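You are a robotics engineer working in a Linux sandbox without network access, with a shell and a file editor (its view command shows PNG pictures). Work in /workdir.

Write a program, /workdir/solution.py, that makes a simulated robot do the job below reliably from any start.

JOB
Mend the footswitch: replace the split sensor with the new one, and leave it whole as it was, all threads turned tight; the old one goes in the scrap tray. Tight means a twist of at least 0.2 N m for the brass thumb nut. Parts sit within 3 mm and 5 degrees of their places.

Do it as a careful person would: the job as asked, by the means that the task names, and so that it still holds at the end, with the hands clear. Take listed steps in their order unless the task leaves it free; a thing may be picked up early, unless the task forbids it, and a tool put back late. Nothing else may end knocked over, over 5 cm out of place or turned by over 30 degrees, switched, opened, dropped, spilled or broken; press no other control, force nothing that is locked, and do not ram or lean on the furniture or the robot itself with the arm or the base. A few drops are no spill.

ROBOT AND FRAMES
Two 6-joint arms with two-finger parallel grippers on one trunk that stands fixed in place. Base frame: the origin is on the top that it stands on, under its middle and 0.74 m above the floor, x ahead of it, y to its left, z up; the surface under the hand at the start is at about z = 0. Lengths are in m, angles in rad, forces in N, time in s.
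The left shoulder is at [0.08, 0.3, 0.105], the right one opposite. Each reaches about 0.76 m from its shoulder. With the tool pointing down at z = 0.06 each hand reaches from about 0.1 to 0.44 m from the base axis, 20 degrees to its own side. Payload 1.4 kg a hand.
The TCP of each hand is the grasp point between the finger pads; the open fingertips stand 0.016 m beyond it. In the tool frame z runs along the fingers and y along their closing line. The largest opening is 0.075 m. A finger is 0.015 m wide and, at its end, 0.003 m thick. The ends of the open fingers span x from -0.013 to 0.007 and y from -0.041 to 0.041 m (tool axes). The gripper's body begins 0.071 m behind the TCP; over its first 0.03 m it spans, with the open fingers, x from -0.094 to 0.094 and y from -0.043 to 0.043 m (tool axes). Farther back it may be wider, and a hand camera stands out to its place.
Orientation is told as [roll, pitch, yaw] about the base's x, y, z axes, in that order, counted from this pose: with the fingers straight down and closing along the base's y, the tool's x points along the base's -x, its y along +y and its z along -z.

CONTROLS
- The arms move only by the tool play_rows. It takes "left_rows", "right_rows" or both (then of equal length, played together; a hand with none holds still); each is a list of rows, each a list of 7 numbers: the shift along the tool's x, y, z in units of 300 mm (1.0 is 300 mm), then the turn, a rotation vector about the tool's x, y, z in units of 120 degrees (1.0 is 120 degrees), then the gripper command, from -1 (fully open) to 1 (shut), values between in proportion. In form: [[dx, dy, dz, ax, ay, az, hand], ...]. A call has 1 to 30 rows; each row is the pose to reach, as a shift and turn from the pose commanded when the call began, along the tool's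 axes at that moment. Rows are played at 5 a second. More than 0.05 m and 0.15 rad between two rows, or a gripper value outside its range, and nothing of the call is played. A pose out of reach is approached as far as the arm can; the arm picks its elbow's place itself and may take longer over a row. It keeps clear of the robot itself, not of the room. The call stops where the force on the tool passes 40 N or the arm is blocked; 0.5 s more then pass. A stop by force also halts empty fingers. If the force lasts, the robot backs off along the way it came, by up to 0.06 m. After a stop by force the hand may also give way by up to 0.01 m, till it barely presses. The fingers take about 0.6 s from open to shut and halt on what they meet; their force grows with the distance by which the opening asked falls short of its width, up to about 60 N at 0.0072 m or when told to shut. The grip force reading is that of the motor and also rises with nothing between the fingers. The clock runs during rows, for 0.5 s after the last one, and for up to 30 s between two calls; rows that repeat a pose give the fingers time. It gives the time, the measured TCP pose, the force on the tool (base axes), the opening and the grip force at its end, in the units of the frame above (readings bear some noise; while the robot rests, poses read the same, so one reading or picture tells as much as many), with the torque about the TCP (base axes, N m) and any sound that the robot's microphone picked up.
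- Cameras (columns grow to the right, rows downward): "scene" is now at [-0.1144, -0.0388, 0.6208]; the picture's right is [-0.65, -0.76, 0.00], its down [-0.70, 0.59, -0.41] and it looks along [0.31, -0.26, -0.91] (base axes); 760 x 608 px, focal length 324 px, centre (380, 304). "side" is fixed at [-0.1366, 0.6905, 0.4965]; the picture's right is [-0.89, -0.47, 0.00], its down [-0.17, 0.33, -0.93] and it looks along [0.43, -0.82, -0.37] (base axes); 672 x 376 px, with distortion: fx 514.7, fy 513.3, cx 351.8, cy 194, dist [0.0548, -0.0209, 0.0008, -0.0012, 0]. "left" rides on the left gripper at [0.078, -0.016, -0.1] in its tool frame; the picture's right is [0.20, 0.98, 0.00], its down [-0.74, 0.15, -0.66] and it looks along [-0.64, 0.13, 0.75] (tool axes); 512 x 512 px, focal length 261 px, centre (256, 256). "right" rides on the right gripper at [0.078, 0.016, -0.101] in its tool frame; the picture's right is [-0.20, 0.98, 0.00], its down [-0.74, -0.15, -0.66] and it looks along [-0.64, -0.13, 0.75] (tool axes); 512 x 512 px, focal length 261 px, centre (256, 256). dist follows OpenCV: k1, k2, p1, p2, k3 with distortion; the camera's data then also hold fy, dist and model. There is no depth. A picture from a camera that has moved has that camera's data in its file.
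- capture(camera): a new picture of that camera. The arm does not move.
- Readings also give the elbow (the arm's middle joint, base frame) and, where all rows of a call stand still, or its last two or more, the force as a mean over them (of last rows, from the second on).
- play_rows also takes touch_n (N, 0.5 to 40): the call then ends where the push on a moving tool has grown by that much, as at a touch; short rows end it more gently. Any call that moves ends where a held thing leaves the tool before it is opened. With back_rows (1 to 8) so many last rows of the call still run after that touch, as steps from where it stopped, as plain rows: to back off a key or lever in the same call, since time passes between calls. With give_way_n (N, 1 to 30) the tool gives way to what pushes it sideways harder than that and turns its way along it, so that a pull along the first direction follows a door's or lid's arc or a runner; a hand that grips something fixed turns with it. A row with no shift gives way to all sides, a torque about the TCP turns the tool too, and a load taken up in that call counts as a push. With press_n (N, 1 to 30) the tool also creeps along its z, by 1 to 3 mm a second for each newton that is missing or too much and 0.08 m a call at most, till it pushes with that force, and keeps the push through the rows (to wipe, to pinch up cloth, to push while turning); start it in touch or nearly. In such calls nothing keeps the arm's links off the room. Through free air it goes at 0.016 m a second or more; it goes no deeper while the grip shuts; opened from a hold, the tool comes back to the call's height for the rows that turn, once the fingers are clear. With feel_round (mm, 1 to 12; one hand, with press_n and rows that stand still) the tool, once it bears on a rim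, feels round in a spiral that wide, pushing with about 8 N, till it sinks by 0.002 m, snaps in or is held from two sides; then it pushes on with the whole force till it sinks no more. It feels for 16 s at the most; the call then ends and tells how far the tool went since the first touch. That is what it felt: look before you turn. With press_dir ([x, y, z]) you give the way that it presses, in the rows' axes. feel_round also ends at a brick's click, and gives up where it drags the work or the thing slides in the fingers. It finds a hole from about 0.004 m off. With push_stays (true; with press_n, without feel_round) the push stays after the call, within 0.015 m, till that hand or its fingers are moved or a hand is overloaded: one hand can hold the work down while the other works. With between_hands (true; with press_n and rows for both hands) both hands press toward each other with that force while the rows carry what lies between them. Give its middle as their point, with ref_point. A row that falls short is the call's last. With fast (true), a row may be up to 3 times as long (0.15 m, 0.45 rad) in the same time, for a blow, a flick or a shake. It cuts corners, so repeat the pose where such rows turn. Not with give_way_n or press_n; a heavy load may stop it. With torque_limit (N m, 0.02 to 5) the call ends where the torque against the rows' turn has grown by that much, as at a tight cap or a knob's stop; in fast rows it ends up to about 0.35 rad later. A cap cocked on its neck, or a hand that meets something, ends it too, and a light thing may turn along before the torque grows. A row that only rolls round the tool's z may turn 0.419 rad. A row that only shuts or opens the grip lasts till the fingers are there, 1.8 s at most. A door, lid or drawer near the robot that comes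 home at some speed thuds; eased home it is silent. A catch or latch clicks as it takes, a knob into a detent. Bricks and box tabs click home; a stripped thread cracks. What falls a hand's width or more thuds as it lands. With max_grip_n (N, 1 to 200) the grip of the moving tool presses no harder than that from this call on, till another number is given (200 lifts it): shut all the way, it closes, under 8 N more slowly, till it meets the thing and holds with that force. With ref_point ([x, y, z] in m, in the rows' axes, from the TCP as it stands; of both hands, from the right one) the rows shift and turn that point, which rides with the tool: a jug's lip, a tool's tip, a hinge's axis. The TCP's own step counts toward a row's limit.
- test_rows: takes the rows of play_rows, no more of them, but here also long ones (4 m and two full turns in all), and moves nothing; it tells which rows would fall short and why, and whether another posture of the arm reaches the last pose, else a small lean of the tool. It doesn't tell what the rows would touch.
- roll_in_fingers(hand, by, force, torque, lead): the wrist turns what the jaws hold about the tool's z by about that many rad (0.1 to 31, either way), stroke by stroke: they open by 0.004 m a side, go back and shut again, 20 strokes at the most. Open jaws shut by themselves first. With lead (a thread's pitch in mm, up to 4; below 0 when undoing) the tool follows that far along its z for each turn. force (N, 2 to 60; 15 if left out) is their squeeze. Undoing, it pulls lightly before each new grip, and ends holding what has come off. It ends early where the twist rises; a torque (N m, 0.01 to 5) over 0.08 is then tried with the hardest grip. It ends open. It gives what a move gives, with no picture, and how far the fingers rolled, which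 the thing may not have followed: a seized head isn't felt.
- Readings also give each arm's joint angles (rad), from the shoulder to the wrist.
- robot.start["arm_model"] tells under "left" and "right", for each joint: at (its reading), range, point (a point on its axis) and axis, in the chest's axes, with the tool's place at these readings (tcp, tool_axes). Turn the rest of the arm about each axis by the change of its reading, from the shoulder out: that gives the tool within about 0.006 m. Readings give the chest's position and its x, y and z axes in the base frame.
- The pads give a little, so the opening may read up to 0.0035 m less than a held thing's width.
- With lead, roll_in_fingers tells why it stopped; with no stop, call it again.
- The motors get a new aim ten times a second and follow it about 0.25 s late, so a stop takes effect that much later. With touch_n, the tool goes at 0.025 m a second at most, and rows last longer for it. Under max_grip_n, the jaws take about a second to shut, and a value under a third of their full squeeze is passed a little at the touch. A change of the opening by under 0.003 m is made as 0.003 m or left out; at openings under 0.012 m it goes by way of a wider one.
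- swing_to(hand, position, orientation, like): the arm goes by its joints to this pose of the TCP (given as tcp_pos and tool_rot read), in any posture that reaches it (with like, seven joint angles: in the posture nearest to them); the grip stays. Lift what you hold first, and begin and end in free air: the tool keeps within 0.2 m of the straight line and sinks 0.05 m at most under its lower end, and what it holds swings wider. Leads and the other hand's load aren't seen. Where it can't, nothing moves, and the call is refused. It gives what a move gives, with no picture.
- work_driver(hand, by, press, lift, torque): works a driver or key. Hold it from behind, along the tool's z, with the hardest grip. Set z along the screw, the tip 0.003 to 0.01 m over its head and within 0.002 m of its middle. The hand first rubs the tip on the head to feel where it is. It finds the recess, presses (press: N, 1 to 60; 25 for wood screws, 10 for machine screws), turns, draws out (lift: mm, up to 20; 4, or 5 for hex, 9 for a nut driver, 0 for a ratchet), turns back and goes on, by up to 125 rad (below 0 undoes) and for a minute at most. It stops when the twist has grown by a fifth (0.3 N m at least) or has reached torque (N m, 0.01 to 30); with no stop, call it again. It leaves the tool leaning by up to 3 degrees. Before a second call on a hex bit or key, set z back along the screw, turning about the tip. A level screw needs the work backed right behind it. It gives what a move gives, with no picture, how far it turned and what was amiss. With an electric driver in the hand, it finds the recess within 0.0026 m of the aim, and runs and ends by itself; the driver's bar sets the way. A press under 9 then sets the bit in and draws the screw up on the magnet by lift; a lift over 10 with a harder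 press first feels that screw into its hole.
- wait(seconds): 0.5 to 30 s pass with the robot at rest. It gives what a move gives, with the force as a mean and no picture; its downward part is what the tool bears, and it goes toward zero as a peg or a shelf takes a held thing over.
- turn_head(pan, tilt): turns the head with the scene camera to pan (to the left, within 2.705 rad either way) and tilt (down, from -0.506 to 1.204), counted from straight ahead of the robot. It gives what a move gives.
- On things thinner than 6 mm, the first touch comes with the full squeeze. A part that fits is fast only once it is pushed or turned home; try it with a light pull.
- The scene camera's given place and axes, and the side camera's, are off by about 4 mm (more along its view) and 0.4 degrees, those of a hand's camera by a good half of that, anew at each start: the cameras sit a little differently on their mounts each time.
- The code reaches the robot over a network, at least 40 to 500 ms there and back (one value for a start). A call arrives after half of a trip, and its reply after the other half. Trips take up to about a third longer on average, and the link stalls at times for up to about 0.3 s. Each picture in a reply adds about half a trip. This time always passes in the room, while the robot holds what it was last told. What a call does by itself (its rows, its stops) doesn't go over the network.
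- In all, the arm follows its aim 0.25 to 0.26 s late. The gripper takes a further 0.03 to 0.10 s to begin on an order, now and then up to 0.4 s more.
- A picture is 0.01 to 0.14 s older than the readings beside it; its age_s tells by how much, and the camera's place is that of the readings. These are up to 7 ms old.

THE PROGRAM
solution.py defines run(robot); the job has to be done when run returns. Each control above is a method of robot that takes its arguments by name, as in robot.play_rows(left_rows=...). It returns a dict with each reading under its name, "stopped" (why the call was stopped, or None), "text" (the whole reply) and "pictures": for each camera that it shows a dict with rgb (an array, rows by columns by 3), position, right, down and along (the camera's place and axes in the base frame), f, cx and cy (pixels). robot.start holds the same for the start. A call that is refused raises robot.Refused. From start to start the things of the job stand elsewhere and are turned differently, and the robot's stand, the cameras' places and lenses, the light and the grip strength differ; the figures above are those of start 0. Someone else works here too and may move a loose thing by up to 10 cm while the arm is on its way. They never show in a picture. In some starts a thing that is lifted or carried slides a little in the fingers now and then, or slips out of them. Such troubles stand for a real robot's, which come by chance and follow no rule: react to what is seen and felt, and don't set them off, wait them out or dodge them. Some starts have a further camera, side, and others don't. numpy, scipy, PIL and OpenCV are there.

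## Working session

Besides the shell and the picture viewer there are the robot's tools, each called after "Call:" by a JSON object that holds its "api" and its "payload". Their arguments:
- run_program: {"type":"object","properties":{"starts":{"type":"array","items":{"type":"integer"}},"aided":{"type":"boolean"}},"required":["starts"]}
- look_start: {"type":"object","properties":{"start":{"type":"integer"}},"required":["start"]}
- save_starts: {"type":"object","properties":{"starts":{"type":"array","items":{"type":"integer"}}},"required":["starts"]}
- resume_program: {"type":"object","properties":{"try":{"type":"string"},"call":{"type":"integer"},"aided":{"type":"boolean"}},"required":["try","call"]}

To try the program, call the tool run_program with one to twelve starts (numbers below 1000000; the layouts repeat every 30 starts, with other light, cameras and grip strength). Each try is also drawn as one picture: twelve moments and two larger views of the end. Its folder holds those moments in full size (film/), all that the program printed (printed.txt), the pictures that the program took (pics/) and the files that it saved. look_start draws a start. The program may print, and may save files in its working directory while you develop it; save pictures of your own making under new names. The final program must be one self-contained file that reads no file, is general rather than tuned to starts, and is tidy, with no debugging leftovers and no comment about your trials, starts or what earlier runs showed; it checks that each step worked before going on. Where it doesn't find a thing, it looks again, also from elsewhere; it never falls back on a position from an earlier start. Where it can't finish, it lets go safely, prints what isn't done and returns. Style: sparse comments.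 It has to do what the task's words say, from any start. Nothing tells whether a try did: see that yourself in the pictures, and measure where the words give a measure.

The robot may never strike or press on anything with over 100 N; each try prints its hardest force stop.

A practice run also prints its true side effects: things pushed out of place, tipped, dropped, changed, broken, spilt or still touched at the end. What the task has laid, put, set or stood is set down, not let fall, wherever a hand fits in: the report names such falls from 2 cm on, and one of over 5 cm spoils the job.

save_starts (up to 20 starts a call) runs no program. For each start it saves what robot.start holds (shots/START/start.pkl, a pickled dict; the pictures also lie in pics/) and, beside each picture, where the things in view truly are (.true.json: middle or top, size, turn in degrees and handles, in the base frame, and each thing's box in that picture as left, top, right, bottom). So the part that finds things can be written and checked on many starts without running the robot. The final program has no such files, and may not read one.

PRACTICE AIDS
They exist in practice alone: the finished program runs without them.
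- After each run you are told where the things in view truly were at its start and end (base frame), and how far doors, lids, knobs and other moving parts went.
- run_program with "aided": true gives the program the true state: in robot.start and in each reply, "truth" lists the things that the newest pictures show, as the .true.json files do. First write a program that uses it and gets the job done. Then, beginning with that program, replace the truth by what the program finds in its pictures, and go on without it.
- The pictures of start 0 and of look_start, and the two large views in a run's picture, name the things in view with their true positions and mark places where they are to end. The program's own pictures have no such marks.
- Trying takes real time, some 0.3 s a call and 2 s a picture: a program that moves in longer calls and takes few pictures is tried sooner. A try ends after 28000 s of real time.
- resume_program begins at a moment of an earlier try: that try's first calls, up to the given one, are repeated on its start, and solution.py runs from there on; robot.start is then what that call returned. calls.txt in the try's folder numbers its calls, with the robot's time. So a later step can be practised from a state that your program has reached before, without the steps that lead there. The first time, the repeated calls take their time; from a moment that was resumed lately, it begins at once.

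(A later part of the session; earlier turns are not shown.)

Call:
{"api": "run_program", "payload": {"starts": [160,158,108,129,131,104], "aided": true}}

```text
start 160: the program ran to its end; ended at 765 s after 465 calls; force stops 0; side effects: none; picture: runs/040_start160/film.png
truly, at the start (base frame, m): sensor middle [0.25, 0.032, 0.008], turned -33.0 degrees; red pressure bar middle [0.257, -0.29, 0.037], turned -90.0 degrees; brass thumb nut middle [0.257, -0.193, 0.039], turned -90.0 degrees; brass thumb nut middle [0.257, -0.387, 0.039], turned -90.0 degrees; split sensor middle [0.257, -0.29, 0.019], turned -90.0 degrees; scrap tray top [0.227, -0.577, 0.004], turned -77.0 degrees; yellow lead middle [0.344, 0.29, 0.003]; red lead middle [0.344, 0.36, 0.003]; green lead middle [0.344, 0.22, 0.003]; sensor mount middle [0.257, -0.29, 0.022], turned -90.0 degrees; teal t-shirt middle [0.53, -0.166, 0.046], its own corners (two of the hem, then the upper outer ends) [[0.629, -0.209, 0.002], [0.597, -0.19, 0.002], [0.627, -0.127, 0.031], [0.626, -0.14, 0.004]], the middle of its top edge [0.472, -0.145, 0.079], 13% lying open; yellow jack plug middle [0.217, 0.312, 0.007], turned -96.0 degrees; yellow jack plug middle [0.217, 0.268, 0.007], turned -114.0 degrees; red jack plug middle [0.217, 0.338, 0.007], turned -95.0 degrees; green jack plug middle [0.217, 0.242, 0.007], turned -111.0 degrees; red jack plug middle [0.217, 0.382, 0.007], turned -95.0 degrees
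truly, at the end (base frame, m): sensor middle [0.256, -0.29, 0.019], turned -90.0 degrees; red pressure bar middle [0.256, -0.29, 0.037], turned -90.0 degrees; brass thumb nut middle [0.256, -0.193, 0.039], turned -30.0 degrees; brass thumb nut middle [0.257, -0.387, 0.039], turned 2.0 degrees; split sensor middle [0.225, -0.574, 0.012], turned -78.0 degrees; scrap tray top [0.227, -0.577, 0.004], turned -77.0 degrees; yellow lead middle [0.344, 0.29, 0.003]; red lead middle [0.344, 0.36, 0.003]; sensor mount middle [0.256, -0.29, 0.022], turned -90.0 degrees; green lead middle [0.344, 0.22, 0.003]; yellow jack plug middle [0.217, 0.312, 0.007], turned -96.0 degrees; yellow jack plug middle [0.217, 0.268, 0.007], turned -114.0 degrees; red jack plug middle [0.217, 0.338, 0.007], turned -95.0 degrees; green jack plug middle [0.217, 0.242, 0.007], turned -111.0 degrees; red jack plug middle [0.217, 0.382, 0.007], turned -95.0 degrees; green jack plug middle [0.217, 0.198, 0.007], turned -101.0 degrees
MISHAP the left nut slipped out
MISHAP the left nut had fallen over
MISHAP the right nut slipped out
MISHAP the right nut had fallen over
MISHAP the left nut slipped out
MISHAP the right nut slipped out
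MISHAP the right nut had fallen over

start 158: the program ran to its end; ended at 659 s after 404 calls; force stops 0; side effects: none; picture: runs/040_start158/film.png
truly, at the start (base frame, m): sensor middle [0.237, -0.036, 0.008], turned 1.0 degrees; red pressure bar middle [0.257, -0.29, 0.037], turned -90.0 degrees; brass thumb nut middle [0.257, -0.193, 0.039], turned -90.0 degrees; brass thumb nut middle [0.257, -0.387, 0.039], turned -90.0 degrees; split sensor middle [0.257, -0.29, 0.019], turned -90.0 degrees; scrap tray top [0.231, -0.551, 0.004], turned -82.0 degrees; sensor mount middle [0.257, -0.29, 0.022], turned -90.0 degrees; yellow lead middle [0.344, 0.29, 0.003]; red lead middle [0.344, 0.36, 0.003]; green lead middle [0.344, 0.22, 0.003]; yellow jack plug middle [0.217, 0.312, 0.007], turned -96.0 degrees; yellow jack plug middle [0.217, 0.268, 0.007], turned -114.0 degrees; red jack plug middle [0.217, 0.338, 0.007], turned -95.0 degrees; green jack plug middle [0.217, 0.242, 0.007], turned -111.0 degrees; red jack plug middle [0.217, 0.382, 0.007], turned -95.0 degrees; green jack plug middle [0.217, 0.198, 0.007], turned -101.0 degrees
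truly, at the end (base frame, m): sensor middle [0.256, -0.29, 0.019], turned 90.0 degrees; red pressure bar middle [0.255, -0.289, 0.037], turned -90.0 degrees; brass thumb nut middle [0.256, -0.193, 0.039], turned -114.0 degrees; brass thumb nut middle [0.256, -0.387, 0.039], turned 120.0 degrees; split sensor middle [0.233, -0.557, 0.012], turned -78.0 degrees; scrap tray top [0.231, -0.551, 0.004], turned -82.0 degrees; yellow lead middle [0.344, 0.29, 0.003]; sensor mount middle [0.256, -0.29, 0.022], turned -90.0 degrees; red lead middle [0.344, 0.36, 0.003]; green lead middle [0.344, 0.22, 0.003]; yellow jack plug middle [0.217, 0.312, 0.007], turned -96.0 degrees; yellow jack plug middle [0.217, 0.268, 0.007], turned -114.0 degrees; red jack plug middle [0.217, 0.338, 0.007], turned -95.0 degrees; green jack plug middle [0.217, 0.242, 0.007], turned -111.0 degrees; scrap tray middle [0.231, -0.551, 0.014], turned -82.0 degrees; red jack plug middle [0.217, 0.382, 0.007], turned -95.0 degrees
MISHAP the left nut slipped out
MISHAP the right nut slipped out
MISHAP the right nut had fallen over
MISHAP the left nut slipped out
MISHAP the right nut slipped out

start 108: the program ran to its end; ended at 646 s after 328 calls; force stops 0; side effects: team shirt was pushed out of place; picture: runs/040_start108/film.png
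truly, at the start (base frame, m): sensor middle [0.249, 0.412, 0.008], turned 37.0 degrees; red pressure bar middle [0.207, 0.06, 0.037], turned -90.0 degrees; brass thumb nut middle [0.207, 0.157, 0.039], turned -90.0 degrees; brass thumb nut middle [0.207, -0.037, 0.039], turned -90.0 degrees; split sensor middle [0.207, 0.06, 0.019], turned -90.0 degrees; scrap tray top [0.204, -0.195, 0.004], turned -88.0 degrees; footswitch leaflet middle [0.433, -0.245, 0.133], turned -75.0 degrees; teal t-shirt middle [0.48, 0.184, 0.046], its own corners (two of the hem, then the upper outer ends) [[0.579, 0.141, 0.002], [0.547, 0.16, 0.002], [0.577, 0.223, 0.031], [0.576, 0.21, 0.004]], the middle of its top edge [0.422, 0.205, 0.079], 13% lying open; scrap tray middle [0.204, -0.195, 0.014], turned -88.0 degrees; blue lead middle [0.294, -0.545, 0.003]; blue jack plug middle [0.167, -0.523, 0.007], turned 94.0 degrees; green lead middle [0.294, 0.57, 0.003]; sensor mount middle [0.207, 0.06, 0.022], turned -90.0 degrees; blue jack plug middle [0.167, -0.567, 0.007], turned -94.0 degrees; green jack plug middle [0.167, 0.548, 0.007], turned -101.0 degrees; empty drink can middle [0.002, -0.12, 0.058], turned -15.0 degrees
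truly, at the end (base frame, m): sensor middle [0.207, 0.06, 0.019], turned -90.0 degrees; red pressure bar middle [0.293, 0.101, 0.01], turned -90.0 degrees; brass thumb nut middle [0.244, 0.17, 0.018], turned -175.0 degrees; brass thumb nut middle [0.245, -0.048, 0.018], turned 73.0 degrees; split sensor middle [0.204, -0.196, 0.012], turned -90.0 degrees; scrap tray top [0.204, -0.195, 0.004], turned -88.0 degrees; footswitch leaflet middle [0.433, -0.245, 0.133], turned -75.0 degrees; blue jack plug middle [0.167, -0.523, 0.007], turned 94.0 degrees; blue lead middle [0.294, -0.545, 0.003]; scrap tray middle [0.204, -0.195, 0.014], turned -88.0 degrees; green lead middle [0.294, 0.57, 0.003]; green jack plug middle [0.167, 0.548, 0.007], turned -101.0 degrees; teal t-shirt middle [0.392, 0.171, 0.032], its own corners (two of the hem, then the upper outer ends) [[0.572, 0.165, 0.002], [0.535, 0.172, 0.001], [0.429, 0.327, 0.004], [0.46, 0.255, 0.048]], the middle of its top edge [0.238, 0.21, 0.03], 20% lying open; blue jack plug middle [0.167, -0.567, 0.007], turned -94.0 degrees; green jack plug middle [0.167, 0.592, 0.007], turned -111.0 degrees; yellow jack plug middle [0.167, 0.618, 0.007], turned -114.0 degrees
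MISHAP the left nut slipped out
MISHAP the left arm was stopped
MISHAP the left nut had fallen over
MISHAP the left nut had fallen over
MISHAP the right nut slipped out
MISHAP the right nut is on its stud
Stopped: the bar is not to be found within reach. Not done: put back the bar; put back and tighten the left nut; put back and tighten the right nut.

start 129: the program ran to its end; ended at 874 s after 449 calls; force stops 0; side effects: none; picture: runs/040_start129/film.png
truly, at the start (base frame, m): sensor middle [0.262, -0.104, 0.008], turned -94.0 degrees; red pressure bar middle [0.257, -0.34, 0.037], turned -90.0 degrees; brass thumb nut middle [0.257, -0.243, 0.039], turned -90.0 degrees; brass thumb nut middle [0.257, -0.437, 0.039], turned -90.0 degrees; split sensor middle [0.257, -0.34, 0.019], turned -90.0 degrees; scrap tray top [0.213, -0.596, 0.004], turned -80.0 degrees; red lead middle [0.344, 0.31, 0.003]; yellow lead middle [0.344, 0.24, 0.003]; teal t-shirt middle [0.53, -0.216, 0.046], its own corners (two of the hem, then the upper outer ends) [[0.629, -0.259, 0.002], [0.597, -0.24, 0.002], [0.627, -0.177, 0.031], [0.626, -0.19, 0.004]], the middle of its top edge [0.472, -0.195, 0.079], 13% lying open; green lead middle [0.344, 0.17, 0.003]; sensor mount middle [0.257, -0.34, 0.022], turned -90.0 degrees; red jack plug middle [0.217, 0.288, 0.007], turned -95.0 degrees; yellow jack plug middle [0.217, 0.262, 0.007], turned -96.0 degrees; red jack plug middle [0.217, 0.332, 0.007], turned -95.0 degrees; yellow jack plug middle [0.217, 0.218, 0.007], turned -114.0 degrees; green jack plug middle [0.217, 0.192, 0.007], turned -111.0 degrees
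truly, at the end (base frame, m): sensor middle [0.257, -0.34, 0.019], turned -90.0 degrees; red pressure bar middle [0.256, -0.339, 0.037], turned -90.0 degrees; brass thumb nut middle [0.256, -0.243, 0.039], turned -119.0 degrees; brass thumb nut middle [0.257, -0.437, 0.039], turned 158.0 degrees; split sensor middle [0.214, -0.601, 0.012], turned -78.0 degrees; scrap tray top [0.213, -0.596, 0.004], turned -80.0 degrees; sensor mount middle [0.257, -0.34, 0.022], turned -90.0 degrees; red lead middle [0.344, 0.31, 0.003]; yellow lead middle [0.344, 0.24, 0.003]; green lead middle [0.344, 0.17, 0.003]; red jack plug middle [0.217, 0.288, 0.007], turned -95.0 degrees; yellow jack plug middle [0.217, 0.262, 0.007], turned -96.0 degrees; red jack plug middle [0.217, 0.332, 0.007], turned -95.0 degrees; yellow jack plug middle [0.217, 0.218, 0.007], turned -114.0 degrees; green jack plug middle [0.217, 0.192, 0.007], turned -111.0 degrees; green jack plug middle [0.217, 0.148, 0.007], turned -101.0 degrees
MISHAP the left nut slipped out
MISHAP the left nut had fallen over
MISHAP the right nut slipped out
MISHAP the right nut had fallen over
MISHAP the left nut slipped out
MISHAP the right nut slipped out

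start 131: the program ran to its end; ended at 939 s after 521 calls; force stops 1, the hardest at 42 N; side effects: none; picture: runs/040_start131/film.png
truly, at the start (base frame, m): sensor middle [0.224, 0.315, 0.008], turned 4.0 degrees; red pressure bar middle [0.207, 0.06, 0.037], turned -90.0 degrees; brass thumb nut middle [0.207, 0.157, 0.039], turned -90.0 degrees; brass thumb nut middle [0.207, -0.037, 0.039], turned -90.0 degrees; split sensor middle [0.207, 0.06, 0.019], turned -90.0 degrees; scrap tray top [0.204, -0.206, 0.004], turned -97.0 degrees; teal t-shirt middle [0.48, 0.184, 0.046], its own corners (two of the hem, then the upper outer ends) [[0.579, 0.141, 0.002], [0.547, 0.16, 0.002], [0.577, 0.223, 0.031], [0.576, 0.21, 0.004]], the middle of its top edge [0.422, 0.205, 0.079], 13% lying open; scrap tray middle [0.204, -0.206, 0.014], turned -97.0 degrees; footswitch leaflet middle [0.423, -0.142, 0.133], turned -88.0 degrees; blue lead middle [0.294, -0.545, 0.003]; blue jack plug middle [0.167, -0.523, 0.007], turned 94.0 degrees; green lead middle [0.294, 0.57, 0.003]; blue jack plug middle [0.167, -0.567, 0.007], turned -94.0 degrees; sensor mount middle [0.207, 0.06, 0.022], turned -90.0 degrees; green jack plug middle [0.167, 0.548, 0.007], turned -101.0 degrees; empty drink can middle [0.002, -0.12, 0.058], turned -15.0 degrees
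truly, at the end (base frame, m): sensor middle [0.206, 0.061, 0.019], turned -90.0 degrees; red pressure bar middle [0.206, 0.061, 0.037], turned -90.0 degrees; brass thumb nut middle [0.206, 0.157, 0.039], turned 151.0 degrees; brass thumb nut middle [0.206, -0.037, 0.039], turned -151.0 degrees; split sensor middle [0.207, -0.205, 0.012], turned -88.0 degrees; scrap tray top [0.204, -0.207, 0.004], turned -97.0 degrees; scrap tray middle [0.204, -0.207, 0.014], turned -97.0 degrees; blue lead middle [0.294, -0.545, 0.003]; blue jack plug middle [0.167, -0.523, 0.007], turned 94.0 degrees; green lead middle [0.294, 0.57, 0.003]; footswitch leaflet middle [0.423, -0.142, 0.133], turned -88.0 degrees; blue jack plug middle [0.167, -0.567, 0.007], turned -94.0 degrees; yellow lead middle [0.294, 0.64, 0.003]; teal t-shirt middle [0.477, 0.184, 0.043], its own corners (two of the hem, then the upper outer ends) [[0.579, 0.141, 0.002], [0.547, 0.16, 0.002], [0.576, 0.224, 0.032], [0.576, 0.209, 0.004]], the middle of its top edge [0.405, 0.204, 0.06], 13% lying open; sensor mount middle [0.206, 0.06, 0.022], turned -90.0 degrees; empty drink can middle [0.002, -0.12, 0.058], turned -15.0 degrees
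MISHAP the left nut slipped out
MISHAP the left nut had fallen over
MISHAP the right nut slipped out
MISHAP the left arm was stopped
MISHAP the left nut slipped out
MISHAP the right nut slipped out
MISHAP the left arm was stopped

start 104: the program ran to its end; ended at 652 s after 407 calls; force stops 0; side effects: none; picture: runs/040_start104/film.png
truly, at the start (base frame, m): sensor middle [0.252, -0.057, 0.008], turned -97.0 degrees; red pressure bar middle [0.257, -0.29, 0.037], turned -90.0 degrees; brass thumb nut middle [0.257, -0.193, 0.039], turned -90.0 degrees; brass thumb nut middle [0.257, -0.387, 0.039], turned -90.0 degrees; split sensor middle [0.257, -0.29, 0.019], turned -90.0 degrees; scrap tray top [0.259, -0.574, 0.004], turned -91.0 degrees; yellow lead middle [0.344, 0.29, 0.003]; red lead middle [0.344, 0.36, 0.003]; green lead middle [0.344, 0.22, 0.003]; sensor mount middle [0.257, -0.29, 0.022], turned -90.0 degrees; teal t-shirt middle [0.53, -0.166, 0.046], its own corners (two of the hem, then the upper outer ends) [[0.629, -0.209, 0.002], [0.597, -0.19, 0.002], [0.627, -0.127, 0.031], [0.626, -0.14, 0.004]], the middle of its top edge [0.472, -0.145, 0.079], 13% lying open; yellow jack plug middle [0.217, 0.312, 0.007], turned -96.0 degrees; yellow jack plug middle [0.217, 0.268, 0.007], turned -114.0 degrees; red jack plug middle [0.217, 0.338, 0.007], turned -95.0 degrees; green jack plug middle [0.217, 0.242, 0.007], turned -111.0 degrees; red jack plug middle [0.217, 0.382, 0.007], turned -95.0 degrees
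truly, at the end (base frame, m): sensor middle [0.256, -0.29, 0.019], turned -90.0 degrees; red pressure bar middle [0.255, -0.29, 0.037], turned -90.0 degrees; brass thumb nut middle [0.256, -0.193, 0.039], turned -137.0 degrees; brass thumb nut middle [0.256, -0.387, 0.039], turned 95.0 degrees; split sensor middle [0.258, -0.58, 0.012], turned -90.0 degrees; scrap tray top [0.259, -0.574, 0.004], turned -91.0 degrees; yellow lead middle [0.344, 0.29, 0.003]; sensor mount middle [0.256, -0.29, 0.022], turned -90.0 degrees; red lead middle [0.344, 0.36, 0.003]; green lead middle [0.344, 0.22, 0.003]; yellow jack plug middle [0.217, 0.312, 0.007], turned -96.0 degrees; yellow jack plug middle [0.217, 0.268, 0.007], turned -114.0 degrees; red jack plug middle [0.217, 0.338, 0.007], turned -95.0 degrees; green jack plug middle [0.217, 0.242, 0.007], turned -111.0 degrees; red jack plug middle [0.217, 0.382, 0.007], turned -95.0 degrees; green jack plug middle [0.217, 0.198, 0.007], turned -101.0 degrees
MISHAP the left nut slipped out
MISHAP the right nut slipped out
MISHAP the right nut had fallen over
MISHAP the left nut slipped out
MISHAP the right nut slipped out
```

```bash
cd /workdir; r=040_start108; n=$(grep -n "DROP left" runs/$r/log.txt | head -1 | cut -d: -f1); awk -v n=$n 'NR>=n' runs/$r/log.txt | grep -E " play |^MISHAP|tumbled|DROP" | grep -v File | cut -c1-290 | head -62
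```

```text
DROP left nut [22.7 102.0 50.6|0.3 0.4 161.4]
  110s play l 3  [27.8 106.7 67.0|0.3 0.1 65.7] aim-q [-6.  2. -8. -4.  0. -6.] w34.1 F [-1.2, -0.9, -0.1] M 0.04 G 0.1  
MISHAP the left nut slipped out
  112s play l 1  [27.8 106.7 67.0|0.3 -0.0 65.7] aim-q [-7.  2. -8. -5. -2. -8.] w47.1 F [-1.3, -0.1, -0.4] M 0.0 G 0.0  
  113s play l 1  [26.1 107.2 78.6|0.4 -0.0 65.7] aim-q [ -1.  -4. -15.   6.  -0.  -1.] w47.1 F [0.6, 0.4, -2.0] M 0.01 G 0.0  
  116s play l 12  [28.6 108.5 85.5|0.1 -0.1 -9.0] aim-q [  9.   9. -11.  -0.   2.  -7.] w38.1 F [-1.7, 0.7, 0.0] M 0.04 G 0.0  
  tumbled [-515.83   62.12 -854.44] 0.52 0.2 [31.14 98.15 23.27] 0.0102
  119s play l 1  [30.5 99.0 76.7|0.2 0.1 -9.2] aim-q [  5.   7. -13.  -2.  -2.   4.] w38.1 F [-0.7, 2.1, 0.1] M -0.03 G 0.1  
  121s play l 3  [31.0 98.3 46.1|-0.0 0.0 -9.1] aim-q [-5.  8.  6. -4. -4. -8.] w38.1 F [0.9, 0.3, 1.3] M 0.01 G 0.0  
  tumbled [996.75 -79.42 -13.35] 0.71 0.2 [27.68 98.94 24.07] 0.011
  123s play l 2  [26.8 98.8 30.5|0.1 0.0 -9.2] aim-q [ 3.  7.  4. -3.  4.  3.] w38.1 F [1.2, -0.2, 1.2] M -0.02 G 0.1  
  125s play l 1  [26.7 98.9 30.0|0.2 0.0 -9.2] aim-q [ 2.  7.  3. -1.  3.  2.] w26.4 F [1.2, 0.5, 2.6] M -0.02 G 21.7  
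  126s play l 1  [26.7 98.9 30.1|0.3 -0.0 -9.3] aim-q [ 0.  7.  4. -2.  0.  1.] w26.4 F [0.3, 0.3, 2.9] M -0.03 G 27.7  
  128s play l 2  [27.0 99.9 35.7|0.4 0.2 -9.1] aim-q [  4. -14. -11.  10.   0.   1.] w26.4 F [0.0, 0.3, -2.5] M 0.02 G 26.6  
  130s play l 5  [25.9 98.4 66.5|0.3 0.1 -9.5] aim-q [ 2. -8. -9.  5.  1.  1.] w26.4 F [0.3, 1.3, -2.0] M -0.04 G 27.4  
  135s play l 17  [98.1 120.0 66.2|-0.0 -0.1 -116.2] aim-q [-12.  -9.   5.  -6.  -4. -18.] w26.4 F [0.4, -0.5, -0.5] M -0.01 G 26.4  
  136s play l 4  [98.1 119.3 26.5|0.2 0.1 -116.3] aim-q [-5.  7.  4. -2.  3. -8.] w26.4 F [0.7, 0.7, 0.7] M -0.02 G 27.1  
  138s play l 1  [99.2 120.9 19.8|0.0 -0.3 -116.2] aim-q [-4.  4.  5. -3.  1. -9.] w26.4 F [-0.9, -0.5, 0.5] M 0.03 G 26.8  
  139s play l 1  [98.9 119.4 18.4|0.1 -0.2 -116.6] aim-q [  1.  10.  14. -17.   8.  -8.] w26.4 F [-0.3, -0.2, 4.9] M 0.03 G 26.7  
  140s play l 1  [97.7 120.5 16.0|0.1 -0.1 -116.6] aim-q [ 0. 11.  2. -6.  6. -9.] w39.4 F [-0.8, -0.1, 2.5] M 0.01 G 0.1  
  142s play l 6  [98.1 120.9 79.6|0.2 -0.0 -116.3] aim-q [ 1. -7. -9.  8. -6.  1.] w39.4 F [0.1, 0.6, -1.1] M -0.03 G 0.0  
  tumbled [-388.75 -920.9   -28.65] 0.81 0.2 [100.33 120.57  12.65] 0.0
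  146s play l 6  [97.2 113.0 54.4|0.2 38.6 -116.3] aim-q [ 5. 10. -2.  1.  9.  6.] w44.2 F [-0.6, 1.4, -0.4] M -0.02 G 0.0  
  147s play l 1  [98.1 112.2 50.4|0.2 38.5 -116.4] aim-q [  1.  31.  34. -48.  10.   4.] w44.0 F [0.6, -1.7, 11.1] M 0.28 G 0.0  
  148s play l 2  [98.1 111.3 49.4|0.3 38.3 -116.4] aim-q [ -1.  59.  53. -90.   2.  10.] w44.0 F [2.5, -3.3, 19.4] M 0.46 G 0.0  
  149s play l 1  [97.9 118.9 36.9|-0.8 40.9 -117.7] aim-q [  0.  24.  12. -49. -32.   9.] w23.3 F [-0.7, -1.1, 7.0] M -0.03 G 2.5  
  151s play l 3  [99.3 115.7 40.4|0.0 40.0 -117.0] aim-q [  2.  -9.  -7.  -1. -14.  -1.] w23.1 F [-0.8, 1.2, -0.4] M 0.03 G 0.1 stopped in row 3 (left hand): the held thing left the tool; the commanded pose is now the measured one ['stopped in row 3 (left hand): the held thing left the too
  152s play l 0 restart [99.3 115.7 40.4|-0.0 40.1 -117.1] aim-q [-0. -0. -0. -0. -1.  1.] w23.1 F [0.0, -0.2, -0.9] M -0.03 G 0.1  
MISHAP the left arm was stopped
  153s play l 1  [102.0 113.8 41.2|1.4 40.1 -116.1] aim-q [ 0.  1.  3. 11. -9. -2.] w38.1 F [0.9, -0.9, 0.0] M 0.01 G 0.0  
  155s play l 4  [101.0 114.9 79.0|1.2 40.3 -115.9] aim-q [  0. -11.  -9.   1.   5.  -3.] w38.1 F [0.3, 0.2, -0.3] M -0.05 G 0.1  
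  162s play l 28  [100.6 118.7 83.4|0.5 5.9 41.1] aim-q [ -3. -10.   2.   5.   7.  10.] w38.1 F [2.6, -1.1, 1.2] M -0.08 G 0.1  
  163s play l 4  [101.1 120.3 84.4|0.1 0.3 63.2] aim-q [  7. -13.  10.  -3.   9.  12.] w38.1 F [1.3, -0.3, 0.7] M -0.08 G 0.2  
  tumbled [416.82 908.77 -20.12] 0.63 0.2 [104.59 119.73  11.66] 0.0
  167s play l 4  [104.1 119.9 35.0|-0.1 0.1 63.7] aim-q [-1.  8.  1.  1.  7. -3.] w38.1 F [-1.0, -0.3, 1.2] M 0.04 G 0.1  
  tumbled [411.47 911.2  -20.16] 0.69 0.2 [104.21 120.38  11.71] 0.0
  171s play l 2  [102.3 118.1 20.5|-0.2 0.2 63.4] aim-q [ 1. 14.  0. -1. -1. -1.] w38.1 F [0.1, -0.1, 0.5] M 0.03 G 0.1  
  172s play l 1  [101.7 118.1 19.0|-0.0 0.2 63.3] aim-q [ 0. 11. -3.  2. -2. -1.] w26.4 F [-0.7, 0.3, 0.9] M -0.01 G 23.9  
  173s play l 1  [101.7 118.1 19.0|-0.0 0.2 63.3] aim-q [ 0. 11. -3.  2. -2. -1.] w26.4 F [-2.0, 0.7, 1.0] M -0.01 G 23.4  
  174s play l 2  [101.0 118.8 25.6|0.2 0.1 63.4] aim-q [  1. -10.  -9.   5.  -1.  -1.] w26.4 F [1.6, -0.2, -1.2] M 0.0 G 23.5  
  177s play l 7  [100.8 118.6 65.5|0.1 0.2 63.4] aim-q [  1.  -6. -14.   8.  -0.  -0.] w26.4 F [0.4, 0.9, -2.7] M -0.05 G 23.9  
  185s play l 27  [101.0 121.8 65.2|-0.3 0.3 -116.8] aim-q [ 3. -9.  1. -1. -7. -7.] w26.4 F [1.6, -1.8, -0.1] M 0.01 G 23.7  
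  186s play l 4  [102.3 122.7 26.3|-0.1 -0.1 -116.4] aim-q [ 2.  8.  4. -3.  9.  7.] w26.4 F [1.7, -0.9, 1.0] M -0.02 G 22.9  
  188s play l 1  [100.5 122.2 19.9|-0.2 0.0 -116.7] aim-q [ 6. 10. -1. -2.  7. -0.] w26.4 F [0.2, 0.2, 0.3] M 0.01 G 23.6  
  189s play l 1  [100.8 122.5 19.6|-0.2 0.1 -116.5] aim-q [  2.  18.  12. -22.   7.  -1.] w26.4 F [0.6, -0.4, 5.3] M -0.01 G 23.6  
  190s play l 1  [101.8 122.5 16.1|-0.4 0.1 -116.5] aim-q [  5.   6.   9. -10.   8.   1.] w39.4 F [0.2, -1.2, 3.1] M -0.01 G 0.1  
  192s play l 6  [102.4 124.3 77.6|-0.2 0.0 -116.4] aim-q [  1.  -5. -19.  16.  -5.   5.] w39.4 F [0.0, -0.6, -1.8] M 0.02 G 0.0  
  tumbled [-441.15 -896.79  -34.03] 0.61 0.2 [101.44 123.41  12.05] 0.0
  196s play l 6  [98.2 115.9 53.0|0.2 38.4 -116.4] aim-q [ 5. 11. -6.  8. 13.  9.] w44.2 F [0.4, 0.7, 0.3] M 0.01 G 0.1  
  197s play l 1  [100.7 116.5 45.7|1.2 39.0 -115.8] aim-q [  2.  25.  17. -18.  -3.   6.] w44.0 F [0.5, -3.0, 7.4] M 0.35 G 0.1  
  198s play l 2  [102.4 115.4 32.5|1.2 39.3 -116.3] aim-q [  6.  20.  20. -15. -21.   0.] w44.0 F [3.6, -0.9, 7.6] M 0.25 G 0.1  
  199s play l 1  [100.2 117.0 32.4|0.2 39.5 -117.4] aim-q [  3.  23.  11. -20. -20.   8.] w25.1 F [2.5, -1.6, 5.7] M 0.28 G 11.6  
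  201s play l 3  [100.5 119.4 38.2|0.7 39.6 -116.2] aim-q [ -1.  -6. -16.  16. -12.   7.] w25.1 F [-0.3, -0.6, -1.9] M -0.02 G 10.3  
  204s play l 12  [106.3 135.8 35.0|0.1 -38.5 -116.6] aim-q [ -4.  13. -12.   7. -12.  -6.] w25.1 F [-2.9, -0.5, -1.1] M 0.01 G 10.7  
  206s play l 3  [105.8 135.4 15.0|-0.4 -38.7 -116.4] aim-q [  6.   9.   9. -13.  -1.   7.] w25.1 F [-0.8, -0.1, 4.8] M -0.05 G 10.8  
  207s play l 1  [112.6 132.3 16.1|2.1 -38.9 -117.8] aim-q [ 6. 12. 12. 12. 13.  8.] w44.0 F [1.7, 0.2, 2.8] M -0.03 G 0.1  
  208s play l 1  [105.4 134.1 35.0|-0.2 -39.1 -116.2] aim-q [  0.  -6. -10.   3.   7.   4.] w44.0 F [1.1, 1.4, -0.6] M -0.02 G 0.0  
  210s play l 6  [101.9 123.7 85.8|0.0 -0.0 -116.4] aim-q [ 5.  6. -3.  2.  6.  4.] w44.0 F [0.2, 0.1, -0.6] M -0.04 G 0.0  
MISHAP the left nut had fallen over
  216s play l 27  [102.2 123.8 84.9|0.1 -0.2 63.5] aim-q [ -8. -11.  11.  -6.   1.   3.] w38.1 F [3.0, -1.6, 0.6] M -0.02 G 0.0  
  tumbled [  15.37   -5.24 -999.87] 0.81 0.58 [102.15 119.82   8.63] 0.0
  220s play l 4  [101.0 119.4 37.4|-0.1 -0.0 63.6] aim-q [ 0. 15.  5. -8.  0. -1.] w38.1 F [0.1, 0.1, 0.8] M -0.03 G 0.1  
```

```bash
cd /workdir; r=040_start131; grep -E " play |^MISHAP|tumbled|DROP" runs/$r/log.txt | grep -v File | grep -B7 -A1 "arm was stopped" | cut -c1-330; echo;  grep -E " play |^MISHAP|tumbled|DROP" runs/$r/log.txt | grep -v File | grep -B16 "had fallen" | cut -c1-200
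```

```text
  342s play l 1  [100.4 110.4 30.4|1.7 38.4 -112.3] aim-q [ -2.  21.  27. -17.  -5. -13.] w43.8 F [1.7, -1.1, 5.6] M 0.28 G 0.0  
  343s play l 1  [100.5 110.8 33.8|1.4 38.9 -112.8] aim-q [  7. -21.  -4.  29.  -7. -12.] w44.2 F [2.2, -0.5, -3.1] M 0.15 G 0.1  
  346s play l 12  [105.4 132.4 35.0|0.2 -38.9 -113.8] aim-q [  1.   9. -10.   7.  -6.  -4.] w44.2 F [0.6, -1.4, 0.0] M 0.0 G 0.1  
  348s play l 2  [104.0 131.0 23.1|0.1 -38.9 -113.9] aim-q [ 7. 14.  3. -5.  4.  5.] w44.2 F [1.2, 0.8, 0.6] M -0.02 G 0.1  
  349s play l 1  [102.8 131.1 21.2|-0.7 -39.0 -113.4] aim-q [ 6.  6.  4. -7.  3.  3.] w26.2 F [-0.3, 0.6, 1.1] M 0.03 G 25.0  
  351s play l 3  [104.5 131.7 35.2|-0.2 -38.9 -113.8] aim-q [-3. -7. -6.  0. -8. -4.] w23.0 F [0.6, -1.8, -0.3] M 0.03 G 0.1 stopped in row 3 (left hand): the held thing left the tool; the commanded pose is now the measured one ['stopped in row 3 (left hand): the held thing left the tool; the commanded pose is now the measured o
  352s play l 0 restart [104.3 131.4 35.2|-0.3 -38.9 -113.8] aim-q [-1. -1.  1. -1. -0. -0.] w23.0 F [-0.2, -0.1, -0.7] M -0.02 G 0.0  
MISHAP the left arm was stopped
  353s play l 1  [104.3 131.3 35.2|-0.3 -38.9 -113.9] aim-q [-2. -2.  2. -3. -1.  1.] w38.1 F [0.1, 0.1, -0.1] M 0.01 G 0.0  
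--
  761s play l 13  [46.3 209.9 34.7|-0.1 -38.7 -100.3] aim-q [-10.  11. -11.  11.  -6. -18.] w44.5 F [-1.2, -1.1, -0.3] M -0.01 G 0.0  
  762s play l 2  [44.6 209.7 20.8|-0.3 -39.0 -100.4] aim-q [ 3.  9. -1.  1.  5.  1.] w44.5 F [-1.4, -0.3, 1.2] M 0.03 G 0.0  
  764s play l 1  [44.4 209.4 20.7|-0.4 -39.0 -100.4] aim-q [ 2.  8. -1.  0.  4.  0.] w23.7 F [0.1, 0.3, 0.3] M 0.0 G 0.1  
  765s play l 2  [46.5 210.0 34.1|0.4 -38.9 -101.2] aim-q [ -7.  -6. -12.  10.  -5.  -1.] w23.7 F [-0.5, -0.2, -0.9] M 0.0 G 0.1  
  768s play l 13  [46.7 187.8 63.5|0.2 38.7 -101.5] aim-q [  1.  58.  51. -93.   2.  19.] w23.4 F [0.7, -1.9, 22.3] M 0.38 G 0.0  
  770s play l 3  [42.9 192.7 67.4|-2.3 40.1 -103.4] aim-q [  -9.  110.   96. -223.  -12.   13.] w23.7 F [0.5, -0.7, 1.5] M 0.01 G 0.1 stopped in row 3 (left hand): the force on the tool passed its limit at 42 N (the readings are from after the stop); the commanded pose is now the measured one ['stops so far: 1, the hardest at 42
  771s play l 0 restart [43.4 192.2 67.3|-2.0 40.0 -103.2] aim-q [-1.  2. -1.  4. -1.  0.] w23.7 F [-0.5, 1.3, 0.1] M -0.04 G 0.0  ['stops so far: 1, the hardest at 42 N']
MISHAP the left arm was stopped
  772s play l 1  [43.4 192.6 67.1|-2.1 40.0 -103.2] aim-q [ 1.  2. -1.  5. -1.  1.] w37.8 F [0.2, -0.1, -0.6] M 0.02 G 0.1  ['stops so far: 1, the hardest at 42 N']

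  145s play l 3  [106.6 132.2 17.3|-0.4 -38.8 -113.4] aim-q [ -3.   8.  11. -10.   3.  -6.] w43.8 F [0.3, -0.4, 2.6] M -0.04 G 0.1  
  146s play l 1  [106.5 132.7 17.2|-0.4 -38.9 -113.6] aim-q [ -1.   6.  13. -15.   3.   1.] w25.0 F [1.2, -0.3, 1.9] M -0.02 G 15.3  
  148s play l 3  [105.2 129.9 34.5|-0.2 -38.9 -114.1] aim-q [ -0.  -7. -10.   6.  -6.  -3.] w25.0 F [-0.2, -0.3, -2.0] M 0.03 G 14.9  
  151s play l 12  [98.9 113.3 36.1|0.1 38.4 -114.0] aim-q [  7.   8. -11.  16.  11.  11.] w25.0 F [-1.2, 2.5, 0.4] M 0.01 G 15.2  
  152s play l 2  [99.8 114.6 30.7|0.1 38.7 -113.8] aim-q [  0.  25.  17. -26.  -2.  -1.] w25.0 F [0.6, -2.5, 9.0] M 0.08 G 15.1  
  153s play l 1  [103.8 112.0 30.6|1.7 38.3 -112.8] aim-q [ 3. 26. 21. -8. -8.  1.] w43.8 F [1.1, -2.8, 6.9] M 0.32 G 0.1  
  154s play l 1  [101.8 112.8 35.4|0.6 38.8 -113.5] aim-q [ 10. -17.  -3.  19.  -7.   8.] w44.2 F [0.4, 1.6, -2.3] M 0.05 G 0.0  
  157s play l 12  [105.7 131.5 35.6|-0.3 -38.8 -113.8] aim-q [-7.  8. -6. -0. -8. -8.] w44.2 F [-1.1, -0.6, 1.0] M 0.05 G 0.0  
  159s play l 2  [106.3 131.1 22.3|-0.4 -38.6 -113.9] aim-q [ 1.  7. 10. -7. -2.  0.] w44.2 F [1.0, -0.1, -0.3] M 0.04 G 0.1  
  160s play l 1  [104.7 131.5 20.9|-0.5 -38.6 -113.8] aim-q [ 2.  8.  2. -3. -2.  0.] w23.0 F [0.4, -0.6, 0.8] M 0.02 G 0.0  
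  161s play l 3  [106.5 132.0 34.3|-0.4 -39.0 -113.9] aim-q [ -3. -14.  -2.  -3.  -8.   0.] w23.0 F [0.2, 0.0, -0.3] M 0.04 G 0.1  
  165s play l 12  [98.9 113.2 38.5|0.5 38.8 -113.7] aim-q [ 4. 11. -9.  9.  5.  5.] w23.0 F [-0.7, 2.6, 0.2] M -0.03 G 0.1  
  166s play l 3  [99.8 113.6 31.1|0.0 39.0 -114.0] aim-q [ -3.  34.  30. -53.  -6.  -4.] w23.0 F [0.7, -1.2, 11.7] M 0.05 G 0.2  
  167s play l 1  [107.6 110.3 32.1|3.1 38.8 -112.2] aim-q [  3.  37.  36. -21. -23.  -0.] w43.8 F [1.9, -2.6, 11.0] M 0.35 G 0.1  
  168s play l 1  [100.8 114.3 34.8|1.1 39.4 -112.9] aim-q [  8. -18.  -4.  22. -17.  -6.] w43.8 F [2.8, 2.6, -3.0] M 0.16 G 0.1  
  170s play l 6  [101.7 121.5 84.9|-0.1 -0.2 -114.1] aim-q [-1. -6. -8.  3. -1.  0.] w44.2 F [0.2, -0.4, 0.3] M 0.02 G 0.0  
MISHAP the left nut had fallen over
```

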